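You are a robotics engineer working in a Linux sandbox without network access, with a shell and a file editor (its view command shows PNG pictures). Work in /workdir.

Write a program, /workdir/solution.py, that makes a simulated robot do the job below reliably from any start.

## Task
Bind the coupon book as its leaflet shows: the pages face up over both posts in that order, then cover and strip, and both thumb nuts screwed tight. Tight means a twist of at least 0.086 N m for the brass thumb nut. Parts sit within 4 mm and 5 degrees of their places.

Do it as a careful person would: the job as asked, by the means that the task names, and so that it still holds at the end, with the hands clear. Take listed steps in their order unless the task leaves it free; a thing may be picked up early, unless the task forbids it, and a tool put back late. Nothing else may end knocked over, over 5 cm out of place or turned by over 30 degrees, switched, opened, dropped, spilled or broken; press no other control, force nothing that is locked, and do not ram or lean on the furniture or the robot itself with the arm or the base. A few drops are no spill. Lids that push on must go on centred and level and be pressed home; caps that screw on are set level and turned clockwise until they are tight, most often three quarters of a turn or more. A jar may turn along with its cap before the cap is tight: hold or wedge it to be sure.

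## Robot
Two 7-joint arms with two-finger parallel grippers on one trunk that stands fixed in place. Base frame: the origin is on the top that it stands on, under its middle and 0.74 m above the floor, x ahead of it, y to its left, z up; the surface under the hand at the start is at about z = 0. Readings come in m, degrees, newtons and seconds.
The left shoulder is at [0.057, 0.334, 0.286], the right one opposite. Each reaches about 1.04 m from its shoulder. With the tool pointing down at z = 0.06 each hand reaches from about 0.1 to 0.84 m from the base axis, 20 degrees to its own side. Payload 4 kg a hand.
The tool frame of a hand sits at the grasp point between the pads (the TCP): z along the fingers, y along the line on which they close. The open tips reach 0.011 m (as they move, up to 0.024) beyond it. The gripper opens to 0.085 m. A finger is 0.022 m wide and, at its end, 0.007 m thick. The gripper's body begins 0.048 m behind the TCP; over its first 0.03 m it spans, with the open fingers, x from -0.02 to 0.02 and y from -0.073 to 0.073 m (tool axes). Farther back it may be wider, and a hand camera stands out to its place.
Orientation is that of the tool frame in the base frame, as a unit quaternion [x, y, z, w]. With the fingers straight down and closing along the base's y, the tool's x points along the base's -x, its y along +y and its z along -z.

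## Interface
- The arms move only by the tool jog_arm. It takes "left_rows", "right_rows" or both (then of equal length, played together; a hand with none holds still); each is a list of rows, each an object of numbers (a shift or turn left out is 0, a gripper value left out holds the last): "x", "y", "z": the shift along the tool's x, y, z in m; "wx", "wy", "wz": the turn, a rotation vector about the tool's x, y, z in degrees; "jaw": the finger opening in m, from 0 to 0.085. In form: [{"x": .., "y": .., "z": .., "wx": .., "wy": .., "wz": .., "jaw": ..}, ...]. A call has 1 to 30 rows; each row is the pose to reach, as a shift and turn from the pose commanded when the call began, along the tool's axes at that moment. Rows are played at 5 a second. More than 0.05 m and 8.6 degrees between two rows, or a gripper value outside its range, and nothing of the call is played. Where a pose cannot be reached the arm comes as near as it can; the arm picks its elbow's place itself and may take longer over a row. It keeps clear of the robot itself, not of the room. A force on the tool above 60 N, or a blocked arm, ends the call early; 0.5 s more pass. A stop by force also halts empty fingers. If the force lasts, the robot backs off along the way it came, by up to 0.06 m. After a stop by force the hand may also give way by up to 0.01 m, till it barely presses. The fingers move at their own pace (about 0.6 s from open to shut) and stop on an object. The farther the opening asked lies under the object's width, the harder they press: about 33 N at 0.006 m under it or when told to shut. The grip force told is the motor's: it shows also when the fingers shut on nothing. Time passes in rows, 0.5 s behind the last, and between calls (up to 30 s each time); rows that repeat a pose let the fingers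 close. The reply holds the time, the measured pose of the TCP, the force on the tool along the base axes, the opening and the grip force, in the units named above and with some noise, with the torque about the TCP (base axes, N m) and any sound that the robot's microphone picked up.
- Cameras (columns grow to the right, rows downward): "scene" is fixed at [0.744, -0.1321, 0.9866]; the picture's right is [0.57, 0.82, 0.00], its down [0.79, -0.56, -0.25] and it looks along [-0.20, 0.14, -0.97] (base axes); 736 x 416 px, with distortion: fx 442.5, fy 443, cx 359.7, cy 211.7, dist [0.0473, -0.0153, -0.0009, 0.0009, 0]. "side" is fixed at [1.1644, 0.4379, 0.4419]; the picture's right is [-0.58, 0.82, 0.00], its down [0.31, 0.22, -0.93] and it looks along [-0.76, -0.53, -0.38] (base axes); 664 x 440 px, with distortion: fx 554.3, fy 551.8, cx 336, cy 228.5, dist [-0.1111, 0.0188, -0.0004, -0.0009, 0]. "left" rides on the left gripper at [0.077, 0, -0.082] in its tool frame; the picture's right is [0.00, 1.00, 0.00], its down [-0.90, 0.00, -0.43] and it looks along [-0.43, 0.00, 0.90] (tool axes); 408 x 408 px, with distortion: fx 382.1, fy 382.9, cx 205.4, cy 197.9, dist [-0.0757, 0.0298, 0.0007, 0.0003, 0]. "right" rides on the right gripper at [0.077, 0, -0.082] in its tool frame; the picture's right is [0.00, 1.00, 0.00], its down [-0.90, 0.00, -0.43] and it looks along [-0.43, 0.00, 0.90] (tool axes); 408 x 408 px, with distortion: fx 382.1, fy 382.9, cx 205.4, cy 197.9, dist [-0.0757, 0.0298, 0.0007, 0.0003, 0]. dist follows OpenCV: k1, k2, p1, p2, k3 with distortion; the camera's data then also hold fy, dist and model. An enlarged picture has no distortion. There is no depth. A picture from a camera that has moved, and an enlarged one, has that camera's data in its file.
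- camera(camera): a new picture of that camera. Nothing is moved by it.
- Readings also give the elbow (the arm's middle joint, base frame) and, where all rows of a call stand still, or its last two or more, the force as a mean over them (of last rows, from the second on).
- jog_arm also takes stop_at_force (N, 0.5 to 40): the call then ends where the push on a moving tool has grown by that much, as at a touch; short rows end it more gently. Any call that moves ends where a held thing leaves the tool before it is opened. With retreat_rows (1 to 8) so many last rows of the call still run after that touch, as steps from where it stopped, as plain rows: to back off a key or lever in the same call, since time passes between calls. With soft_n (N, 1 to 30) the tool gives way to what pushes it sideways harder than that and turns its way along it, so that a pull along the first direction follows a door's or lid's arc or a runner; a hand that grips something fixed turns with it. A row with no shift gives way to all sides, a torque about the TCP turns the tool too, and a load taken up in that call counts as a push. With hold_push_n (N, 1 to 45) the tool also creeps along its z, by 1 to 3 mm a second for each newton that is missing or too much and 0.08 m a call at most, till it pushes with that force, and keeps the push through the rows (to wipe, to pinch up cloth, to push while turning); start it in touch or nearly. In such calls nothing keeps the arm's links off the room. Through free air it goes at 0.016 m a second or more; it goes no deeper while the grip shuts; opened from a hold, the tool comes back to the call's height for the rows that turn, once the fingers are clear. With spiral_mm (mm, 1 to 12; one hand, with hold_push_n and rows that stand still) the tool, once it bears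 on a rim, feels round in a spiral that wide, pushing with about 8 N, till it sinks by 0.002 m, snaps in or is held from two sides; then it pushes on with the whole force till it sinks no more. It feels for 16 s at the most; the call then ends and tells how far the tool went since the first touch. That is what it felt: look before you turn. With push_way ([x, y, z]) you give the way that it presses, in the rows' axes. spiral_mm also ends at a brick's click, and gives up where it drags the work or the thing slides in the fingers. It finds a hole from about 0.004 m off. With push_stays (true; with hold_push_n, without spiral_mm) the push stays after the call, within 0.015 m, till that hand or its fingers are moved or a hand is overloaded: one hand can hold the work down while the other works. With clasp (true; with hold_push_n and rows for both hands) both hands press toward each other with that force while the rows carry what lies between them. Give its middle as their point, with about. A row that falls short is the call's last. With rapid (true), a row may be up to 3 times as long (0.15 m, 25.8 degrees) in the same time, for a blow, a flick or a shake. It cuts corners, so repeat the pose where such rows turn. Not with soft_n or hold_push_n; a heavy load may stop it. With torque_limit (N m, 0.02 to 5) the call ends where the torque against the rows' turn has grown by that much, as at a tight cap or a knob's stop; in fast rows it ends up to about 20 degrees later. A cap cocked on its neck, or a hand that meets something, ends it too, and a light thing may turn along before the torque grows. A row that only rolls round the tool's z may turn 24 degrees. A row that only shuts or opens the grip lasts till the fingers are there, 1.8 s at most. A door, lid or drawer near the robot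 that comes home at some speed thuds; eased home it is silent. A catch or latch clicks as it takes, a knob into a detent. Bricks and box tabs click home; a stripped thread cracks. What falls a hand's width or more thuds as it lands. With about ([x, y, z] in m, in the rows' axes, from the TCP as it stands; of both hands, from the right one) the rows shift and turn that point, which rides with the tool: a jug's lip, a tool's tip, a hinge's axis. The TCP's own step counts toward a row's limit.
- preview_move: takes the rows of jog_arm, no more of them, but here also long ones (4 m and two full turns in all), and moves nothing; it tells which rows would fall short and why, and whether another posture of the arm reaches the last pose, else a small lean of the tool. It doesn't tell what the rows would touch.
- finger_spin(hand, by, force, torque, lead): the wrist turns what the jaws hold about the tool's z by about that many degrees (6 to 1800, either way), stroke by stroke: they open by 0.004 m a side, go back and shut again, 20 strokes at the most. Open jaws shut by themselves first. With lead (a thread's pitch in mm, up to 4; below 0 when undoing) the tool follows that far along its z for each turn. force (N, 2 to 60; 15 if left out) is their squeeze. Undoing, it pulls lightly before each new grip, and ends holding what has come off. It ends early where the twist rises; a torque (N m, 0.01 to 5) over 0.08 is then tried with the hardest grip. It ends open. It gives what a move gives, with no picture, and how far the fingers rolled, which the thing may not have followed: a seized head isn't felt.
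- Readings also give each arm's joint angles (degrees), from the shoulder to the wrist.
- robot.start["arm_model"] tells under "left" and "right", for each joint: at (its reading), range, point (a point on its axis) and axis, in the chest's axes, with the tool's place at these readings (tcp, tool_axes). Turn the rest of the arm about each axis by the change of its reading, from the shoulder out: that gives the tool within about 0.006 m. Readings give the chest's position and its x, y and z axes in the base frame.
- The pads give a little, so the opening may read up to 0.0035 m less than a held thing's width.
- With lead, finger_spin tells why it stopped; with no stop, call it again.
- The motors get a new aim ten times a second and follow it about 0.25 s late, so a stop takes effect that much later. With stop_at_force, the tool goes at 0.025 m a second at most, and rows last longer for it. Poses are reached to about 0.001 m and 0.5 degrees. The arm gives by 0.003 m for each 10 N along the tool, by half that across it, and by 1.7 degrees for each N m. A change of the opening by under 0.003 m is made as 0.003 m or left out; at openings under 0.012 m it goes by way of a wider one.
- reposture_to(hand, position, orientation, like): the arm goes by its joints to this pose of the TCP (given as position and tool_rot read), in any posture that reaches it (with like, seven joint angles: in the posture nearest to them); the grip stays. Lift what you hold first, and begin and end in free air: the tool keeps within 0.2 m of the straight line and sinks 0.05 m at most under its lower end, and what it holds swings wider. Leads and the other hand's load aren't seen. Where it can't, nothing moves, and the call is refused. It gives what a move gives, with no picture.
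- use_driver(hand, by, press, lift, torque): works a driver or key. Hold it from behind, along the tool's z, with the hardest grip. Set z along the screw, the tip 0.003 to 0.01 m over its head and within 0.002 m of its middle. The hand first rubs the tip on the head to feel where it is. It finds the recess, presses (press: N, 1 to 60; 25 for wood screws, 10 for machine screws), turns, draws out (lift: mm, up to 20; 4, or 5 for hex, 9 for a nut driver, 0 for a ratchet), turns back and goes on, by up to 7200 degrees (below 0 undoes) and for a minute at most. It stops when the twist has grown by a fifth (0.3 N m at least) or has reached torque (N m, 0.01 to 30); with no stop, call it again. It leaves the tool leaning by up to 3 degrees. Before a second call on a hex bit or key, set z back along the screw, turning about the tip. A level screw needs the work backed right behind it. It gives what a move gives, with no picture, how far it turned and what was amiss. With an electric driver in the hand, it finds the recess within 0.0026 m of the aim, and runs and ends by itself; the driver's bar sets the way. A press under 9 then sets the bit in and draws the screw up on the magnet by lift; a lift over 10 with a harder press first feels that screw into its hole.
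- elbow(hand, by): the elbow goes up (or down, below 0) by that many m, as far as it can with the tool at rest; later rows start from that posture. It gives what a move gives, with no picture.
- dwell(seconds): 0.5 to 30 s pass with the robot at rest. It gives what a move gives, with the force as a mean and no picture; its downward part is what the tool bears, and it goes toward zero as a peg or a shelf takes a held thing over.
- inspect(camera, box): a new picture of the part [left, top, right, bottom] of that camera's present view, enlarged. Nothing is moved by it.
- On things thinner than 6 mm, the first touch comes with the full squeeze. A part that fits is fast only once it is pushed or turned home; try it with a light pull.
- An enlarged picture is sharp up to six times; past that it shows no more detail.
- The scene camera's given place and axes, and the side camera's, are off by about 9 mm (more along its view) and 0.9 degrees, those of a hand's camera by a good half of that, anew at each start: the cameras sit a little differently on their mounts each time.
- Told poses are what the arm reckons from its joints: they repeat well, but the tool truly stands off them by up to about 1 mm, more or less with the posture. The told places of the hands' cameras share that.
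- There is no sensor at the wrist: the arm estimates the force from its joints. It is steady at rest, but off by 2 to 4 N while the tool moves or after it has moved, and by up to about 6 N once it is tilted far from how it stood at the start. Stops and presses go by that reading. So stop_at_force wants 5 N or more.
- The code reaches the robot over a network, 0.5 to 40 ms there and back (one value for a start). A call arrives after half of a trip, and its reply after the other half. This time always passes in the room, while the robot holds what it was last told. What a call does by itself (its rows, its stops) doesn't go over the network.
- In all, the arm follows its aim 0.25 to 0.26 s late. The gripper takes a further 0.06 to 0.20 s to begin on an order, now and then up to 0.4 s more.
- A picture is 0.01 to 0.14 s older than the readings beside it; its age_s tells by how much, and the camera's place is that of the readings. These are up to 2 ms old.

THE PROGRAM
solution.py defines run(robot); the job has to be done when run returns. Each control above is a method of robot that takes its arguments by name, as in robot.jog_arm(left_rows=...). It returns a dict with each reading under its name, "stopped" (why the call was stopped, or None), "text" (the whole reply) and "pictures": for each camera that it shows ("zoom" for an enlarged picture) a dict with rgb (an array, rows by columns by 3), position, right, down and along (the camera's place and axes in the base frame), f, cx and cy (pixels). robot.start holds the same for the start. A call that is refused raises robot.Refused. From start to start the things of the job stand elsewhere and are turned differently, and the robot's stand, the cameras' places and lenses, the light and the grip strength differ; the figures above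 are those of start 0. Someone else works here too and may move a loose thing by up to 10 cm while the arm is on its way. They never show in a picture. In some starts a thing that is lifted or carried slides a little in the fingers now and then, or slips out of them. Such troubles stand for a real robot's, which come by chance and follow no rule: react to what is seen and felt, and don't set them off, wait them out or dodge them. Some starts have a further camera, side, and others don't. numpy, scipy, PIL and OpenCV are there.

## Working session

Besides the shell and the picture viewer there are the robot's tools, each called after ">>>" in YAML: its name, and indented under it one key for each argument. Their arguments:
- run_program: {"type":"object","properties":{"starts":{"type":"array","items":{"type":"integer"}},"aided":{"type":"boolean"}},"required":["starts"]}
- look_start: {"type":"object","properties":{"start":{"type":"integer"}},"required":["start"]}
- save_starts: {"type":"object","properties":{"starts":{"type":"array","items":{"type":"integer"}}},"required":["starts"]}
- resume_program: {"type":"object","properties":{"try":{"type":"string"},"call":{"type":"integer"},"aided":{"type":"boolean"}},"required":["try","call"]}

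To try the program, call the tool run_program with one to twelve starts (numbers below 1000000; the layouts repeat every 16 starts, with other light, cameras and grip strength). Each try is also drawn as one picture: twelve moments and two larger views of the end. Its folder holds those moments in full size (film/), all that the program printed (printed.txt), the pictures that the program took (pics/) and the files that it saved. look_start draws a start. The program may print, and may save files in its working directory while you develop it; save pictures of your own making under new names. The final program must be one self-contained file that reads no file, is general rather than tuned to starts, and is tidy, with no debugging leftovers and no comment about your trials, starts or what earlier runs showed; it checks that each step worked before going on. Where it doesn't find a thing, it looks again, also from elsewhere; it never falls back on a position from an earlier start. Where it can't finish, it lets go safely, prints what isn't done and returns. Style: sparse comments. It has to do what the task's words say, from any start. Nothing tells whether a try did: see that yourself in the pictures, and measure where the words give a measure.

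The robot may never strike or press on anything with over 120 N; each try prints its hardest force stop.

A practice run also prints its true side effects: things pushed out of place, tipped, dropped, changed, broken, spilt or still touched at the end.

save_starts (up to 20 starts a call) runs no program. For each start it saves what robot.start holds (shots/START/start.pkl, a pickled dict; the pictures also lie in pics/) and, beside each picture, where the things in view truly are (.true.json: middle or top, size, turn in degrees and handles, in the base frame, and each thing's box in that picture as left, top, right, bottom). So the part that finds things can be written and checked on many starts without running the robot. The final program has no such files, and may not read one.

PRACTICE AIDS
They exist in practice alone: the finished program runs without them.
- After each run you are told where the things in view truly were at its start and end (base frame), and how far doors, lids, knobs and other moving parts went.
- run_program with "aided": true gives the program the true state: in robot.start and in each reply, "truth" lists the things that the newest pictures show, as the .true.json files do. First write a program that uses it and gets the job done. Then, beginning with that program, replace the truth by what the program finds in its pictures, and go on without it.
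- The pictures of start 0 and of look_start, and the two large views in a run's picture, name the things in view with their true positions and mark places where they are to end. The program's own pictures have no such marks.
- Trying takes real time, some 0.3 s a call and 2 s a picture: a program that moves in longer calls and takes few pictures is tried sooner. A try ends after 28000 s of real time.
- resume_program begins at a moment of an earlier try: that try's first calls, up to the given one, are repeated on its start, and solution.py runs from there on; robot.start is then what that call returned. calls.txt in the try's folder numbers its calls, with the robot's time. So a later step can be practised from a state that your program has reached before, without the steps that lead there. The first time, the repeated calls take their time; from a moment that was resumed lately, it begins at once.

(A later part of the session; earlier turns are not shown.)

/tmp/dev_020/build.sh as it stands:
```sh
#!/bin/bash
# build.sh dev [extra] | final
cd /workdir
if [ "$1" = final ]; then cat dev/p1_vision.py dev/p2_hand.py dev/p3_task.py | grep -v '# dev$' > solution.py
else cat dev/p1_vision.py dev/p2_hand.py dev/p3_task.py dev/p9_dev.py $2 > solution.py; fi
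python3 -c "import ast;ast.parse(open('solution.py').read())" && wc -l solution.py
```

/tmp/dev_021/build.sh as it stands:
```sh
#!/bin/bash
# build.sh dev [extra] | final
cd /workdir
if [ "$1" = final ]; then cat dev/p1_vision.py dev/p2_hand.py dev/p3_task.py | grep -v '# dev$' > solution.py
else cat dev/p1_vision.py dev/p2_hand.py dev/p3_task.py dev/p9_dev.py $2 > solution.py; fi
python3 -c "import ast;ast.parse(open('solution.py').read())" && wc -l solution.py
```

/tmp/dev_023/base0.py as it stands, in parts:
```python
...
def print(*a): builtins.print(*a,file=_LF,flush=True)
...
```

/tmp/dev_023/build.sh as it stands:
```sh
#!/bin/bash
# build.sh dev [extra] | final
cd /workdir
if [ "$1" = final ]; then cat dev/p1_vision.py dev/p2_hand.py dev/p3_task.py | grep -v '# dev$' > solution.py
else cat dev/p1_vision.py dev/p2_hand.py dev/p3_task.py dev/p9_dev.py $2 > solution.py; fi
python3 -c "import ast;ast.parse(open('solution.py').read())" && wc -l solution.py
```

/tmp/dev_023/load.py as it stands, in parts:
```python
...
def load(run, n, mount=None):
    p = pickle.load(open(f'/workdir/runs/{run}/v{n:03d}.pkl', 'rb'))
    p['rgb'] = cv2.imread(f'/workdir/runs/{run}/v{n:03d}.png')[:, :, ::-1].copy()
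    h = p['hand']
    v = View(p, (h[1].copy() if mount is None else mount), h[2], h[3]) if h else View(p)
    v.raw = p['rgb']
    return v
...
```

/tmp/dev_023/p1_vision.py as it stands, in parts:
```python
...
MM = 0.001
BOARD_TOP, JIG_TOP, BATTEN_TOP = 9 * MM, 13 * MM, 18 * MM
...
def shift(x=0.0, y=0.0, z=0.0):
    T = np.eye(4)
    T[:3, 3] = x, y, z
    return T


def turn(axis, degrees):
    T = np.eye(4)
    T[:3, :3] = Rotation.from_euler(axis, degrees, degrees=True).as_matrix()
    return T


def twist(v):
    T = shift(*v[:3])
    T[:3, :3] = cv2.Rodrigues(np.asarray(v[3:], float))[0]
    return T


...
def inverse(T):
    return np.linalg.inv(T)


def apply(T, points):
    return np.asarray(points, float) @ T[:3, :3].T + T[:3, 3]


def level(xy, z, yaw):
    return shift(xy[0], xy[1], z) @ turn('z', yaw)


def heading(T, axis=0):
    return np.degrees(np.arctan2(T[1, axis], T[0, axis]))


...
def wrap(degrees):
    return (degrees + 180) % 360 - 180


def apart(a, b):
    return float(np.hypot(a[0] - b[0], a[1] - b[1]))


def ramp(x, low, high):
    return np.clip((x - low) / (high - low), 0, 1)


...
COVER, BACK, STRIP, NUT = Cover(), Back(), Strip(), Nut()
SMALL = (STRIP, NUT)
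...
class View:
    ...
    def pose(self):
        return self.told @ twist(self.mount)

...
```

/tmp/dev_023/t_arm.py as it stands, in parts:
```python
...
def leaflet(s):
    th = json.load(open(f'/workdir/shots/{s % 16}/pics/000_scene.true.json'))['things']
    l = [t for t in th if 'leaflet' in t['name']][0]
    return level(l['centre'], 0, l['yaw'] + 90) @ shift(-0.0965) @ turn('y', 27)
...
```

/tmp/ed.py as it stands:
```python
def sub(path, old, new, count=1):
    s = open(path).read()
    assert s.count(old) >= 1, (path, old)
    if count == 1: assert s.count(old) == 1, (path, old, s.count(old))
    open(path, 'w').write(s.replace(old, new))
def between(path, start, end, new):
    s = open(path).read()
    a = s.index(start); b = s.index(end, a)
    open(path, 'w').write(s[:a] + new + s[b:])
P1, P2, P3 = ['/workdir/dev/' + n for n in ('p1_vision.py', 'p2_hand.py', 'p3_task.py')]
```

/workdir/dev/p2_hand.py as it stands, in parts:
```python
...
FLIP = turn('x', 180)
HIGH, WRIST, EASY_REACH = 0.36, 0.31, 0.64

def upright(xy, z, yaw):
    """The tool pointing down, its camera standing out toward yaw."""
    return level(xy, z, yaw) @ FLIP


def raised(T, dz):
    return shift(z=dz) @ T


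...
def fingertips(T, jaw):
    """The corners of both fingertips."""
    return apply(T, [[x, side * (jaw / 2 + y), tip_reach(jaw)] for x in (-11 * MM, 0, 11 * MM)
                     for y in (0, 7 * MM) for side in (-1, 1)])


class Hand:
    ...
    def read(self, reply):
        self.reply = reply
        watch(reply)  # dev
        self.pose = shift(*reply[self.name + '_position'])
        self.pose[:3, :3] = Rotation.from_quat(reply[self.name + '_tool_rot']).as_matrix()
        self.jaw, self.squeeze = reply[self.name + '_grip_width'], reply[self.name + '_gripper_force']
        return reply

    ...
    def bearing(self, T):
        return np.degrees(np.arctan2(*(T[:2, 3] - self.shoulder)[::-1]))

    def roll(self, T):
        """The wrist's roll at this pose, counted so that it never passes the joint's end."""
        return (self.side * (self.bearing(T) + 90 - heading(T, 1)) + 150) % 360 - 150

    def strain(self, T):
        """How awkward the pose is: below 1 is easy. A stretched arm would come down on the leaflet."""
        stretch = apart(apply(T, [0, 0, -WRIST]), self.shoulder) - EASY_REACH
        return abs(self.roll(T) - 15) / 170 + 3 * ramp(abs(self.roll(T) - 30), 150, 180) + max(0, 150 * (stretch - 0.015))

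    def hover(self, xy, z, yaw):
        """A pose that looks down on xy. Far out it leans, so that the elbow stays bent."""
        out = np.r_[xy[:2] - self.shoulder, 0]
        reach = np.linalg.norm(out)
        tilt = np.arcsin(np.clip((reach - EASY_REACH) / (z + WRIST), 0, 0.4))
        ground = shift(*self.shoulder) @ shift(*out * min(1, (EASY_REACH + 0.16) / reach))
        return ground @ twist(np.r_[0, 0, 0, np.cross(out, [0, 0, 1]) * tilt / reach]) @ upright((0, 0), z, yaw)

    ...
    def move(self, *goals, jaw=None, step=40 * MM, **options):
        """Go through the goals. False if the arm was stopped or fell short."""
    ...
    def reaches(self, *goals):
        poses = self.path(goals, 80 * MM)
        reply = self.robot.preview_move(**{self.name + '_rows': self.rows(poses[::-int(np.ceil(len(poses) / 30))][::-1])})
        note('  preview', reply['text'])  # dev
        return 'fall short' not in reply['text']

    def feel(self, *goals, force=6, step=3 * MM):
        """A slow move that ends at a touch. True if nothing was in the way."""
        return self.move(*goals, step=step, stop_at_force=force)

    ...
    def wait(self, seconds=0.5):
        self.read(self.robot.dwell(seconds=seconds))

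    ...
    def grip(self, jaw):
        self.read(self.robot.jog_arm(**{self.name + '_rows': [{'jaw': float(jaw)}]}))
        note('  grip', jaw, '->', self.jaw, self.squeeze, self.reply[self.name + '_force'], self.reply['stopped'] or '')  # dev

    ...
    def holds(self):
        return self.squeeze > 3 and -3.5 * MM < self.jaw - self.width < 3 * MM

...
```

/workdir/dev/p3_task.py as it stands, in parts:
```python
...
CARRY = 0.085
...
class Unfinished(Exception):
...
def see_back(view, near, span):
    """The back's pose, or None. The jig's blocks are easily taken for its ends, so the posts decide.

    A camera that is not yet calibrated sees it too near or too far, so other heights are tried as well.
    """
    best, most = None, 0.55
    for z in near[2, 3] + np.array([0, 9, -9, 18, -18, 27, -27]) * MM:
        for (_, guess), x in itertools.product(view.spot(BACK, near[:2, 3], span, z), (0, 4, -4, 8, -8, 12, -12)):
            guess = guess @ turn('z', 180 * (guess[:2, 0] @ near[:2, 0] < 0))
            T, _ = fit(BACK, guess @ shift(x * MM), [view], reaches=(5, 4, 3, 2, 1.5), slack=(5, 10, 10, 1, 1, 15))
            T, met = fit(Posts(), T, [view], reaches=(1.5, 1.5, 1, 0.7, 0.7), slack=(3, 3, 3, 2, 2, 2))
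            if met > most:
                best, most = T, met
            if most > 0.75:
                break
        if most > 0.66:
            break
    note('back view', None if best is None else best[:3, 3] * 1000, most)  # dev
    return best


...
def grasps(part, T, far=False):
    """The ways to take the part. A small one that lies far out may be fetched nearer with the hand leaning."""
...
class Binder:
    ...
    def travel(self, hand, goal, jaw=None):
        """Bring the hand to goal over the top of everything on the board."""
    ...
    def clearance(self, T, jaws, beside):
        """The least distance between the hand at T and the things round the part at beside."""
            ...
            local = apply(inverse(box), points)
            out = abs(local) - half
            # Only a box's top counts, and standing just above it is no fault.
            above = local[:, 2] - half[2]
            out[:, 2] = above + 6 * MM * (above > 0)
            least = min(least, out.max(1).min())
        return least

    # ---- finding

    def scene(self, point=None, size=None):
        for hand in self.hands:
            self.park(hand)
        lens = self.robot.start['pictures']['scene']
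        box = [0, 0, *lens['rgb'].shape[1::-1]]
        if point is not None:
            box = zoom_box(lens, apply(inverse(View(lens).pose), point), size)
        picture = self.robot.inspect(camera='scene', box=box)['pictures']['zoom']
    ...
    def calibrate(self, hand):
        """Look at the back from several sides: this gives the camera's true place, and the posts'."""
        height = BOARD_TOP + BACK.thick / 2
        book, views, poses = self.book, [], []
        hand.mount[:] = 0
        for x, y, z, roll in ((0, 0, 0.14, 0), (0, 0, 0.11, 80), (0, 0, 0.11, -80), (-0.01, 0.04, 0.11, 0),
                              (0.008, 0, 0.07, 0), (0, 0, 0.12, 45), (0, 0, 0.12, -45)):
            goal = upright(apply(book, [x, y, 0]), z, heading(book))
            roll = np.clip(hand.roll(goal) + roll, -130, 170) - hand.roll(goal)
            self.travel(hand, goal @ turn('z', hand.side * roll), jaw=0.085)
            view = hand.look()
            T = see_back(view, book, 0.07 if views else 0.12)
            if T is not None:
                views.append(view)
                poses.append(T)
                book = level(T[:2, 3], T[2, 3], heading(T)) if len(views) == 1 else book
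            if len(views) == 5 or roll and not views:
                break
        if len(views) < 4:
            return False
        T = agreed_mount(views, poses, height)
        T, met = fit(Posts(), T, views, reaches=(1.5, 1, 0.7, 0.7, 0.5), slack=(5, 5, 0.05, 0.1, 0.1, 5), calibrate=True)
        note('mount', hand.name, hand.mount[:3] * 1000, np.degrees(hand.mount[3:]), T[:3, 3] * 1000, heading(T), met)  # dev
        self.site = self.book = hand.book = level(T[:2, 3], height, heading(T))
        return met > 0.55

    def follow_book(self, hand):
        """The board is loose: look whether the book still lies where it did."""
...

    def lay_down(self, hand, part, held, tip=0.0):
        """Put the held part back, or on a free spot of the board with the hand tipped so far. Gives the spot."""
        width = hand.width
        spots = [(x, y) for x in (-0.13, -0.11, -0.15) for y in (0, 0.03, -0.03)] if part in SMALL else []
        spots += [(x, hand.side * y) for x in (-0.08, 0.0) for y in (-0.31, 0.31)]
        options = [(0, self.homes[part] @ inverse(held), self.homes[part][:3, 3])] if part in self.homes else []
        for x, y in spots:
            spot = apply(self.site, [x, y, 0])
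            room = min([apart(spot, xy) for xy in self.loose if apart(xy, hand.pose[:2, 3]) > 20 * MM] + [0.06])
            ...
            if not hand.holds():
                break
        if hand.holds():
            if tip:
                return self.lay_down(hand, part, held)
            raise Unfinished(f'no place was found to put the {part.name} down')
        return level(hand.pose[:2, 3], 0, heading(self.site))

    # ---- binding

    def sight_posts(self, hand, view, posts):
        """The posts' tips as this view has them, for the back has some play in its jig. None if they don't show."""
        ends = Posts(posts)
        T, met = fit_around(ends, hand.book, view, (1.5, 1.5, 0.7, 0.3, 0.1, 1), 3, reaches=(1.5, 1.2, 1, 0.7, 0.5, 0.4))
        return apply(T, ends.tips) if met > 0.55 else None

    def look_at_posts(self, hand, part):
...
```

View /workdir/t.png

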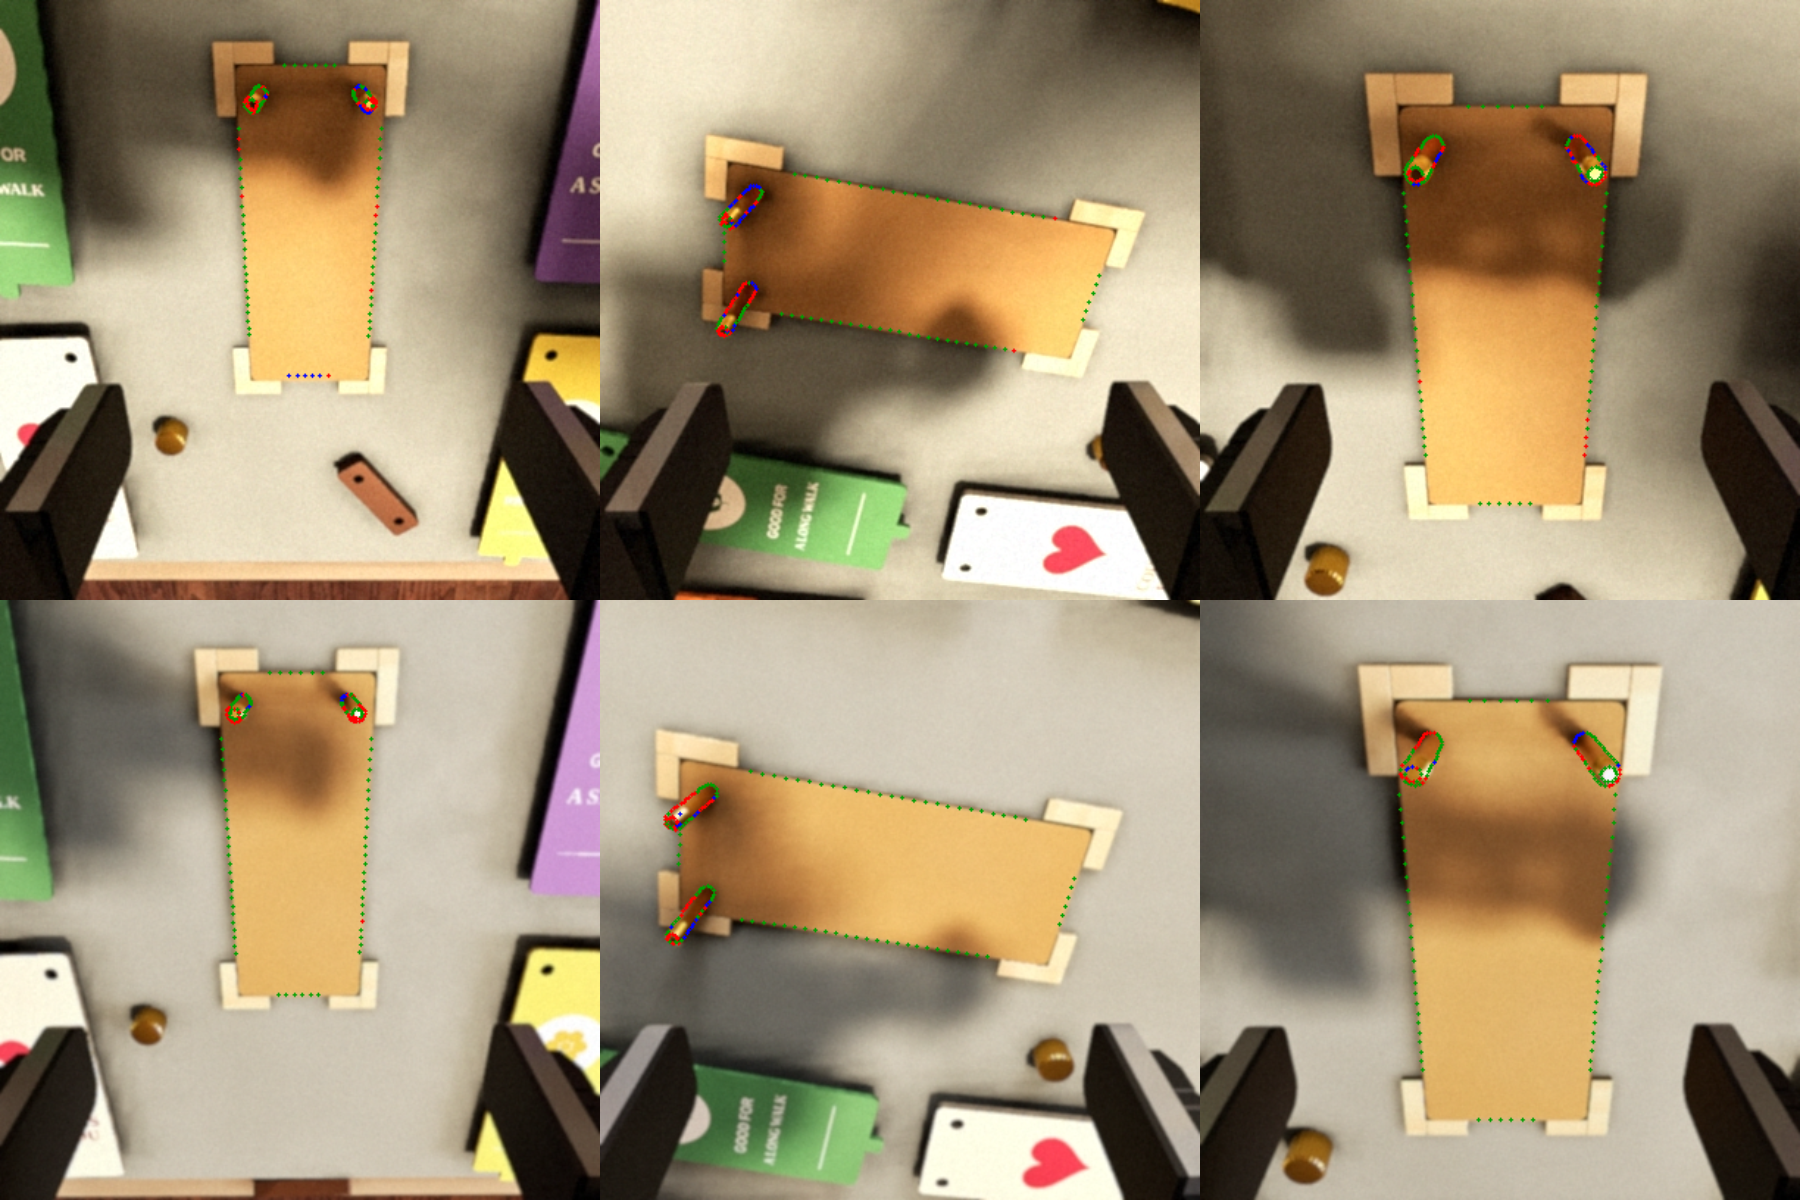

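```bash
cd /workdir; cat > /tmp/e6.py <<'EOF'
exec(open('/tmp/ed.py').read())
sub(P3, '''    best, most = None, 0.55
    for z in near''', '''    best, most = None, 0.48
    for z in near''')
sub(P3, '''        return met > 0.55

    def follow_book''', '''        return met > 0.45

    def follow_book''')
sub(P2, 'HIGH, WRIST, EASY_REACH = 0.36, 0.31, 0.64', 'HIGH, EASY_REACH = 0.36, 0.64\nSHOULDER_HEIGHT, UPPER_ARM, FOREARM, WRIST = 0.286, 0.421, 0.314, 0.31')
sub(P2, '''    def hover(self, xy, z, yaw):''', '''    def links(self, T, elbow=None):
        """Points along the arm with the tool at T. If the elbow is not given, it is taken to stand high."""
        root, wrist = np.r_[self.shoulder, SHOULDER_HEIGHT], apply(T, [0, 0, -WRIST])
        if elbow is None:
            out, length = wrist - root, np.linalg.norm(wrist - root)
            bend = np.arccos(np.clip((UPPER_ARM ** 2 + length ** 2 - FOREARM ** 2) / (2 * UPPER_ARM * length), -1, 1))
            axis = np.cross(out, [0, 0, 1]) / np.linalg.norm(out[:2])
            elbow = root + apply(twist(np.r_[0, 0, 0, 0.85 * bend * axis]), out * UPPER_ARM / length)
        return np.vstack([np.linspace(root, elbow, 11)[4:], np.linspace(elbow, wrist, 10)])

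    def hover(self, xy, z, yaw):''')
sub(P3, '''    # ---- finding
''', '''    def headroom(self, points):
        """How far these points of an arm are above the least height at which it passes the leaflet."""
        x, y, z = apply(inverse(self.site), points).T
        return np.where((x < 0.4) & (abs(y) < 0.33), z - np.minimum(0.325, 2 * x - 0.15), 1).min()

    # ---- finding
''')
between(P3, '''    def lay_down(self, hand, part, held, tip=0.0):''', '''    # ---- binding''', '''    def resting_places(self, hand, part, held, tip):
        """Tool poses that set the held part on the board with the hand tipped so far, best first."""
        spots = [(x, y) for x in (-0.13, -0.11, -0.15) for y in (0, 0.03, -0.03)] if part in SMALL else []
        spots += [(x, hand.side * y) for x in (-0.08, 0.0) for y in (-0.31, 0.31)]
        options = [(0, self.homes[part] @ inverse(held))] if part in self.homes else []
        for x, y in spots:
            spot = apply(self.site, [x, y, 0])
            room = min([apart(spot, xy) for xy in self.loose if apart(xy, hand.pose[:2, 3]) > 20 * MM] + [0.06])
            for yaw in heading(self.site) + np.arange(0, 360, 15 if tip else 30 if part in SMALL else 360):
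                G = upright(spot, 0, yaw) @ turn('y', tip)
                G = shift(*(spot - apply(G, held[:3, 3]))[:2]) @ G
                lowest = min(fingertips(G, hand.width)[:, 2].min() - 2 * MM, apply(G @ held, part.hull)[:, 2].min())
                G = raised(G, BOARD_TOP - lowest)
                room_hand = self.clearance(G, (hand.width, hand.width + 11 * MM), hand.pose[:2, 3])
                # Tipped outward the wrist would straighten, and tipped inward reach its end.
                wrist = abs(tip) / 60 * abs(abs(wrap(yaw - hand.bearing(G))) - 105) / 30
                crowding = 8 * ramp(-room_hand, -7 * MM, 0) + 4 * ramp(-room, -0.06, -0.03)
                crowding += 8 * ramp(-self.headroom(hand.links(G)), -10 * MM, 20 * MM)
                again = 0 if tip else min(hand.strain(grasp.pose) + grasp.cost for grasp in grasps(part, G @ held))
                options.append((hand.strain(G) + wrist + crowding + again + abs(y), G))
        options.sort(key=lambda option: option[0])
        note('places', np.array([cost for cost, _ in options[:8]]))  # dev
        return [G for _, G in options]

    def lay_down(self, hand, part, held, tip=0.0):
        """Put the held part back, or on a free spot of the board. Gives where it lies."""
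        for G in self.resting_places(hand, part, held, tip)[:16]:
            over, above = upright(G[:2, 3], CARRY, heading(G, 1) + 90), raised(G, 0.1 if tip else 0.06)
            note('lay', G[:3, 3] * 1000, heading(over), hand.roll(G), self.headroom(hand.links(G)) * 1000)  # dev
            if not hand.holds():
                break
            if not self.travel(hand, over) or not hand.reaches(above, G):
                continue
            clear = hand.move(above, step=25 * MM)
            if tip:
                elbow = np.array(hand.reply[hand.name + '_elbow']) - [0, 0, 0.06]
                clear &= self.headroom(hand.links(G, elbow)) > -5 * MM
                note('headroom', self.headroom(hand.links(G, elbow)) * 1000, elbow * 1000)  # dev
            if clear and hand.move(raised(G, 35 * MM), raised(G, 12 * MM), step=25 * MM):
                hand.wait()
                hand.feel(raised(G, -6 * MM), force=7, step=2 * MM)
                hand.move(raised(hand.aim, 0.4 * MM))
                hand.grip(hand.width + 8 * MM)
                hand.move(hand.aim @ shift(z=-25 * MM), above, over, step=25 * MM)
                return level(apply(G, held[:3, 3]), 0, heading(self.site))
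            hand.move(above, over)
        if not hand.holds():
            return level(hand.pose[:2, 3], 0, heading(self.site))
        if tip:
            return self.lay_down(hand, part, held)
        raise Unfinished(f'no place was found to put the {part.name} down')

''')
EOF
python3 /tmp/e6.py; dev/build.sh dev; cat > dev/t_lay.py <<'EOF'
exec(open('/workdir/dev/t_arm.py').read().split("if __name__")[0])
def note(*a): print('   ', *a)
for s in (0, 7, 2, 8, 12):
    th = json.load(open(f'/workdir/shots/{s % 16}/pics/000_scene.true.json'))['things']
    t = [t for t in th if 'back' in t['name']][0]
    class R: start = pickle.load(open(f'/workdir/shots/{s % 16}/start.pkl', 'rb'))
    b = Binder(R); b.site = b.book = level(t['centre'], 0.0105, t['yaw'] + 90); b.stack = 0.029
    b.homes = {t['name']: level(t['centre'], 0.019, t['yaw'] + 90) for t in th if 'page' in t['name'] or 'cover' in t['name']}
    print(s, t['centre'], t['yaw'])
    for hand in b.hands:
        hand.width = NUT.width
        held = shift(-0.005, 0, 0.0195) @ turn('y', 90)
        print('  ', hand.name, apply(inverse(b.site), np.r_[hand.shoulder, 0])[:2])
        for G in b.resting_places(hand, NUT, held, 62)[:5]:
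            P = hand.links(G); p = apply(inverse(leaflet(s)), P)
            gap = np.linalg.norm(p - np.clip(p, [0, -0.21, 0], [0, 0.21, 0.297]), axis=1).min()
            print('       ', apply(inverse(b.site), G[:3, 3])[:2] * 1000, 'dir', round(wrap(heading(G, 1) + 90 - hand.bearing(G))), 'roll', round(hand.roll(G)), 'head', round(b.headroom(P) * 1000), 'gap', round(gap * 1000), 'q2', round(np.degrees(np.arccos((P[6][2] - 0.286) / 0.421))))
EOF
python3 dev/t_lay.py
```

```text
1531 solution.py
0 [0.453, 0.042, 0.027] 45.0
   left [0.49 0.07]
    places [1.98 2.27 2.59 2.68 2.92 2.93 2.93 3.  ]
        [ 10.51 320.51] dir 72 roll 108 head 19 gap 134 q2 71
        [  12.88 -317.44] dir -70 roll -110 head 19 gap 121 q2 74
        [ 12.88 317.44] dir 57 roll 123 head 28 gap 141 q2 68
        [ -0.   295.13] dir -66 roll -114 head 9 gap 86 q2 70
        [-139.49   40.51] dir 42 roll 138 head 12 gap 94 q2 69
   right [0.01 0.55]
    places [0.89 0.95 0.97 0.98 0.99 1.   1.03 1.03]
        [-115.64   -3.85] dir -92 roll 88 head 20 gap 96 q2 79
        [-115.64   26.15] dir -91 roll 89 head 20 gap 95 q2 76
        [-135.64   -3.85] dir -90 roll 90 head 60 gap 114 q2 78
        [-69.49 299.49] dir -116 roll 64 head 69 gap 113 q2 69
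        [-164.36   33.85] dir 94 roll -86 head 934 gap 448 q2 78
7 [0.453, -0.042, 0.027] 135.0
   left [ 0.01 -0.55]
    places [0.89 0.95 0.97 0.98 0.99 1.   1.03 1.03]
        [-115.64    3.85] dir 92 roll 88 head 20 gap 102 q2 79
        [-115.64  -26.15] dir 91 roll 89 head 20 gap 101 q2 76
        [-135.64    3.85] dir 90 roll 90 head 60 gap 120 q2 78
        [ -69.49 -299.49] dir 116 roll 64 head 69 gap 119 q2 69
        [-164.36  -33.85] dir -94 roll -86 head 934 gap 438 q2 78
   right [ 0.49 -0.07]
    places [1.98 2.27 2.59 2.68 2.92 2.93 2.93 3.  ]
        [  10.51 -320.51] dir -72 roll 108 head 19 gap 123 q2 71
        [ 12.88 317.44] dir 70 roll -110 head 19 gap 117 q2 74
        [  12.88 -317.44] dir -57 roll 123 head 28 gap 133 q2 68
        [   0.   -295.13] dir 66 roll -114 head 9 gap 84 q2 70
        [-139.49  -40.51] dir -42 roll 138 head 12 gap 91 q2 69
2 [0.44, 0.1, 0.027] 90.0
   left [ 0.38 -0.23]
    places [0.8  0.83 0.87 0.89 0.91 1.   1.03 1.21]
        [-117.44  -42.88] dir -99 roll -81 head 21 gap 155 q2 79
        [  -7.44 -297.12] dir 111 roll 69 head 15 gap 122 q2 73
        [ -87.44 -297.12] dir 112 roll 68 head 10 gap 120 q2 79
        [-117.44  -12.88] dir -96 roll -84 head 22 gap 150 q2 79
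        [   0.   -324.87] dir -103 roll -77 head 1000 gap 221 q2 71
   right [0.38 0.43]
    places [0.88 0.89 1.24 1.37 1.48 1.59 1.64 1.66]
        [ -7.44 322.88] dir 104 roll -76 head 1000 gap 216 q2 72
        [-87.44 322.88] dir 107 roll -73 head 1000 gap 210 q2 77
        [-10.51 320.51] dir 119 roll -61 head 1000 gap 201 q2 75
        [-83.85 324.36] dir 92 roll -88 head 1000 gap 222 q2 73
        [ -3.85 324.36] dir 89 roll -91 head 1000 gap 230 q2 69
8 [0.44, 0.1, 0.027] 90.0
   left [ 0.38 -0.23]
    places [0.8  0.83 0.87 0.89 0.91 1.   1.03 1.21]
        [-117.44  -42.88] dir -99 roll -81 head 21 gap 143 q2 79
        [  -7.44 -297.12] dir 111 roll 69 head 15 gap 110 q2 73
        [ -87.44 -297.12] dir 112 roll 68 head 10 gap 107 q2 79
        [-117.44  -12.88] dir -96 roll -84 head 22 gap 138 q2 79
        [   0.   -324.87] dir -103 roll -77 head 1000 gap 216 q2 71
   right [0.38 0.43]
    places [0.88 0.89 1.24 1.37 1.48 1.59 1.64 1.66]
        [ -7.44 322.88] dir 104 roll -76 head 1000 gap 226 q2 72
        [-87.44 322.88] dir 107 roll -73 head 1000 gap 220 q2 77
        [-10.51 320.51] dir 119 roll -61 head 1000 gap 212 q2 75
        [-83.85 324.36] dir 92 roll -88 head 1000 gap 231 q2 73
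        [ -3.85 324.36] dir 89 roll -91 head 1000 gap 237 q2 69
12 [0.44, -0.1, 0.027] 90.0
   left [ 0.38 -0.43]
    places [0.88 0.89 1.24 1.37 1.48 1.59 1.64 1.66]
        [  -7.44 -322.88] dir -104 roll -76 head 1000 gap 248 q2 72
        [ -87.44 -322.88] dir -107 roll -73 head 1000 gap 242 q2 77
        [ -10.51 -320.51] dir -119 roll -61 head 1000 gap 233 q2 75
        [ -83.85 -324.36] dir -92 roll -88 head 1000 gap 253 q2 73
        [  -3.85 -324.36] dir -89 roll -91 head 1000 gap 260 q2 69
   right [0.38 0.23]
    places [0.8  0.83 0.87 0.89 0.91 1.   1.03 1.21]
        [-117.44   42.88] dir 99 roll -81 head 21 gap 123 q2 79
        [ -7.44 297.12] dir -111 roll 69 head 15 gap 102 q2 73
        [-87.44 297.12] dir -112 roll 68 head 10 gap 97 q2 79
        [-117.44   12.88] dir 96 roll -84 head 22 gap 119 q2 79
        [  0.   324.87] dir 103 roll -77 head 1000 gap 190 q2 71
```

```bash
cd /workdir; ls; ls dev; wc -l solution.py dev/p*.py; cat dev/build.sh; cat dev/x2.py; cat dev/sum.sh
```

```text
dev
m_scene0.png
m_scene1.png
mont.py
pics
runs
shots
solution.py
start0
t.png
t2.png
t3.png
base0.py
build.sh
load.py
mounts.pkl
p1_vision.py
p2_hand.py
p3_task.py
p9_dev.py
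stats.py
sum.sh
t_arm.py
t_cal.py
t_hand.py
t_lay.py
t_null.py
t_pairs.py
t_rank.py
t_scene.py
t_seated.py
t_small_scene.py
tile.py
x1.py
x2.py
x3.py
x4.py
x5.py
x_resume.py
  1531 solution.py
   447 dev/p1_vision.py
   214 dev/p2_hand.py
   852 dev/p3_task.py
    18 dev/p9_dev.py
  3062 total
#!/bin/bash
# build.sh dev [extra] | final
cd /workdir
if [ "$1" = final ]; then cat dev/p1_vision.py dev/p2_hand.py dev/p3_task.py | grep -v '# dev$' > solution.py
else cat dev/p1_vision.py dev/p2_hand.py dev/p3_task.py dev/p9_dev.py $2 > solution.py; fi
python3 -c "import ast;ast.parse(open('solution.py').read())" && wc -l solution.py


_look = Binder.look_at_posts
_count = {}
def _dropping(self, hand, part):
    rng = self.__dict__.setdefault('rng', np.random.default_rng(int(self.robot.start['pictures']['scene']['rgb'].sum()) % 100000))
    if 'due' not in self.__dict__:
        self.due = {PAGES[rng.integers(7)].name: {0}, 'cover': {0} if rng.random() < 0.4 else (), 'strip': {0} if rng.random() < 0.6 else (), 'nut': {int(rng.integers(2))}}
    if hand.aim[2, 3] > 0.07 and self.__dict__.pop('fresh', False):
        k = _count[part.name] = _count.get(part.name, -1) + 1
        if k in self.due.get(part.name, ()):
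            off = rng.uniform(-1, 1, 2) * [0.02, 0.035] - [0.012, 0] if rng.random() < 0.6 else rng.uniform(-1, 1, 2) * [0.008, 0.012]
            note('INJECT drop', part.name, off * 1000)
            hand.move(shift(*(hand.book[:3, :2] @ off)) @ hand.aim)
            hand.grip(part.width + 8 * MM); hand.wait(); hand.move(raised(hand.aim, 0.02)); hand.grip(part.width - 6 * MM)
    return _look(self, hand, part)
Binder.look_at_posts = _dropping
_thread = Binder.thread
def _fresh(self, *a):
    self.fresh = True
    return _thread(self, *a)
Binder.thread = _fresh
#!/bin/bash
# short view of a log
grep -v "^  move.* $\|picture\|  grip.* $\|back view\|^candidate" /workdir/runs/$1/log.txt | sed 's/array//g; s/np.float64//g; s/  */ /g; s/: the force on the tool changed.*/ force/; s/\[ /[/g; s/ \]/]/g' | cut -c1-${2:-170}
```

```bash
cd /workdir; cat dev/p2_hand.py
```

```text
# ---------------------------------------------------------------- moving

FLIP = turn('x', 180)
HIGH, EASY_REACH = 0.36, 0.64
SHOULDER_HEIGHT, UPPER_ARM, FOREARM, WRIST = 0.286, 0.421, 0.314, 0.31


def upright(xy, z, yaw):
    """The tool pointing down, its camera standing out toward yaw."""
    return level(xy, z, yaw) @ FLIP


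def raised(T, dz):
    return shift(z=dz) @ T


def swing(T):
    """The tool's lean, as a level rotation vector in the base frame, and its yaw without that lean."""
    vector = np.cross(T[:3, 2], [0, 0, 1]) / np.sinc(lean(T @ FLIP) / 180)
    return vector, heading(twist(np.r_[0, 0, 0, -vector]) @ T)


def fingertips(T, jaw):
    """The corners of both fingertips."""
    return apply(T, [[x, side * (jaw / 2 + y), tip_reach(jaw)] for x in (-11 * MM, 0, 11 * MM)
                     for y in (0, 7 * MM) for side in (-1, 1)])


class Hand:
    def __init__(self, robot, name):
        self.robot, self.name, self.side = robot, name, 1 if name == 'left' else -1
        self.shoulder = np.array([0.057, 0.334 * self.side])
        self.rest = upright((0.36, 0.47 * self.side), HIGH + 0.02, 180 + 20 * self.side)
        self.lens = robot.start['pictures'][name]
        self.mount, self.book, self.parked, self.misses, self.width = np.zeros(6), None, False, 0, WIDTH
        self.read(robot.start)
        self.aim = self.pose

    def read(self, reply):
        self.reply = reply
        watch(reply)  # dev
        self.pose = shift(*reply[self.name + '_position'])
        self.pose[:3, :3] = Rotation.from_quat(reply[self.name + '_tool_rot']).as_matrix()
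        self.jaw, self.squeeze = reply[self.name + '_grip_width'], reply[self.name + '_gripper_force']
        return reply

    def call(self, control, **arguments):
        """A control that leaves the tool where it pleases."""
        reply = self.read(getattr(self.robot, control)(hand=self.name, **arguments))
        self.aim = self.pose
        return reply

    def bearing(self, T):
        return np.degrees(np.arctan2(*(T[:2, 3] - self.shoulder)[::-1]))

    def roll(self, T):
        """The wrist's roll at this pose, counted so that it never passes the joint's end."""
        return (self.side * (self.bearing(T) + 90 - heading(T, 1)) + 150) % 360 - 150

    def strain(self, T):
        """How awkward the pose is: below 1 is easy. A stretched arm would come down on the leaflet."""
        stretch = apart(apply(T, [0, 0, -WRIST]), self.shoulder) - EASY_REACH
        return abs(self.roll(T) - 15) / 170 + 3 * ramp(abs(self.roll(T) - 30), 150, 180) + max(0, 150 * (stretch - 0.015))

    def links(self, T, elbow=None):
        """Points along the arm with the tool at T. If the elbow is not given, it is taken to stand high."""
        root, wrist = np.r_[self.shoulder, SHOULDER_HEIGHT], apply(T, [0, 0, -WRIST])
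        if elbow is None:
            out, length = wrist - root, np.linalg.norm(wrist - root)
            bend = np.arccos(np.clip((UPPER_ARM ** 2 + length ** 2 - FOREARM ** 2) / (2 * UPPER_ARM * length), -1, 1))
            axis = np.cross(out, [0, 0, 1]) / np.linalg.norm(out[:2])
            elbow = root + apply(twist(np.r_[0, 0, 0, 0.85 * bend * axis]), out * UPPER_ARM / length)
        return np.vstack([np.linspace(root, elbow, 11)[4:], np.linspace(elbow, wrist, 10)])

    def hover(self, xy, z, yaw):
        """A pose that looks down on xy. Far out it leans, so that the elbow stays bent."""
        out = np.r_[xy[:2] - self.shoulder, 0]
        reach = np.linalg.norm(out)
        tilt = np.arcsin(np.clip((reach - EASY_REACH) / (z + WRIST), 0, 0.4))
        ground = shift(*self.shoulder) @ shift(*out * min(1, (EASY_REACH + 0.16) / reach))
        return ground @ twist(np.r_[0, 0, 0, np.cross(out, [0, 0, 1]) * tilt / reach]) @ upright((0, 0), z, yaw)

    def way(self, start, goal, step):
        """Poses from start to goal, easing in and out."""
        (tilt, yaw), (last_tilt, last_yaw) = swing(start), swing(goal)
        spin = self.bearing(goal) - self.bearing(start) - self.side * (self.roll(goal) - self.roll(start))
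        spin += wrap(last_yaw - yaw - spin)
        if abs(wrap(spin)) < 3:
            spin = wrap(spin)
        first = np.r_[start[:3, 3], tilt]
        change = np.r_[goal[:3, 3], last_tilt] - first
        rows = max(np.linalg.norm(change[:3]) / step, (abs(spin) + np.degrees(np.linalg.norm(change[3:]))) / 8)
        sizes = np.r_[0.3, 0.7, np.ones(int(np.ceil(rows)) - 1), 0.6, 0.25] if rows > 1 else np.ones(1)
        return [twist(first + share * change) @ upright((0, 0), 0, yaw + share * spin)
                for share in np.cumsum(sizes) / sizes.sum()]

    def path(self, goals, step):
        poses = [self.aim]
        for goal in goals:
            poses += self.way(poses[-1], goal, step)
        return poses[1:]

    def rows(self, poses, jaw=None):
        rows = []
        for T in poses:
            v = untwist(inverse(self.aim) @ T)
            rows.append(dict(zip(('x', 'y', 'z', 'wx', 'wy', 'wz'), map(float, np.r_[v[:3], np.degrees(v[3:])]))))
            if jaw is not None:
                rows[-1]['jaw'] = float(jaw)
        return rows

    def move(self, *goals, jaw=None, step=40 * MM, **options):
        """Go through the goals. False if the arm was stopped or fell short."""
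        poses = self.path(goals, step)
        while poses:
            count = 1
            while count < min(30, len(poses)) and np.linalg.norm(untwist(inverse(self.aim) @ poses[count])[3:]) < 2.9:
                count += 1
            batch, poses = poses[:count], poses[count:]
            reply = self.read(self.robot.jog_arm(**{self.name + '_rows': self.rows(batch, jaw)}, **options))
            miss = untwist(inverse(self.pose) @ batch[-1])
            note('  move', self.name, batch[-1][:3, 3] * 1000, 'miss', miss[:3] * 1000, np.degrees(miss[3:]), 'F', reply[self.name + '_force'], 'jaw', self.jaw, self.squeeze, 'q', np.round(reply[self.name + '_joint angles']), reply['time_s'], reply['stopped'] or '')  # dev
            if reply['stopped'] or np.linalg.norm(miss[:3]) > 8 * MM or np.linalg.norm(miss[3:]) > 0.05:
                self.aim = self.pose
                return False
            self.aim = batch[-1]
        return True

    def folded(self):
        """Whether the wrist is bent the way that leaves it little roll."""
        return self.reply[self.name + '_joint angles'][5] > 0

    def wound(self):
        """The wrist's roll now, with the full turns that the last joint tells of."""
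        roll = self.roll(self.pose)
        return roll + 360 * round((self.reply[self.name + '_joint angles'][6] + 58 - roll) / 360)

    def unwind(self, roll):
        left = self.side * (roll - self.wound())
        while abs(left) > 5:
            part = float(np.clip(left, -140, 140))
            rows = [{'wz': float(angle)} for angle in np.linspace(0, part, int(abs(part) / 20) + 2)[1:]]
            self.read(self.robot.jog_arm(**{self.name + '_rows': rows}))
            self.aim, left = self.aim @ turn('z', part), left - part

    def reaches(self, *goals):
        poses = self.path(goals, 80 * MM)
        reply = self.robot.preview_move(**{self.name + '_rows': self.rows(poses[::-int(np.ceil(len(poses) / 30))][::-1])})
        note('  preview', reply['text'])  # dev
        return 'fall short' not in reply['text']

    def feel(self, *goals, force=6, step=3 * MM):
        """A slow move that ends at a touch. True if nothing was in the way."""
        return self.move(*goals, step=step, stop_at_force=force)

    def search(self, width):
        """Feel for a hole in a spiral so many mm wide, and press in."""
        self.read(self.robot.jog_arm(**{self.name + '_rows': [{'z': 0.0}] * 3}, hold_push_n=8, spiral_mm=width))
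        note('search', (self.pose - self.aim)[:3, 3] * 1000, self.reply['time_s'], self.reply['stopped'])  # dev
        self.aim = self.pose

    def wait(self, seconds=0.5):
        self.read(self.robot.dwell(seconds=seconds))

    def anchor(self):
        """Count the next move from where the tool truly is, which takes out what it fell short by."""
        self.aim = shift(*(self.pose[:3, 3] - self.aim[:3, 3])) @ self.aim

    def grip(self, jaw):
        self.read(self.robot.jog_arm(**{self.name + '_rows': [{'jaw': float(jaw)}]}))
        note('  grip', jaw, '->', self.jaw, self.squeeze, self.reply[self.name + '_force'], self.reply['stopped'] or '')  # dev

    def clasp(self, width):
        self.width = width
        self.grip(width - 6 * MM)
        return self.holds()

    def holds(self):
        return self.squeeze > 3 and -3.5 * MM < self.jaw - self.width < 3 * MM

    def let_go(self):
        self.grip(self.width + 10 * MM)
        self.move(self.aim @ shift(z=-25 * MM), step=12 * MM)

    def lift(self, z):
        if self.aim[2, 3] < z:
            self.move(raised(self.aim, z - self.aim[2, 3]), step=25 * MM)

    def look(self, point=None, size=None, settled=False):
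        """A picture from the hand, enlarged to about size around point if that is given."""
        if not settled:
            self.wait()
        height, width = self.lens['rgb'].shape[:2]
        box = [0, 0, width, height]
        if point is not None:
            camera = self.pose @ shift(0.077, 0, -0.082) @ turn('y', -25.5) @ turn('z', 90) @ twist(self.mount)
            box = zoom_box(self.lens, apply(inverse(camera), point), size)
        picture = self.robot.inspect(camera=self.name, box=box)['pictures']['zoom']
        keep_picture(self, picture)  # dev
        return View(picture, self.mount, self.pose, self.jaw)

    def look_at(self, part, T, size=None):
        return self.look(T[:3, 3], size or part.width + 0.035) if part in SMALL else self.look()


def zoom_box(lens, point, size):
    """The picture's part that shows size around a point, which is given in the camera's frame."""
    height, width = lens['rgb'].shape[:2]
    half = min(max(lens['f'] * size / 2 / point[2], 36), height / 2)
    u = np.clip(lens['cx'] + lens['f'] * point[0] / point[2], half, width - half)
    v = np.clip(lens['cy'] + lens['f'] * point[1] / point[2], half, height - half)
    return [int(u - half), int(v - half), int(u + half), int(v + half)]
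```

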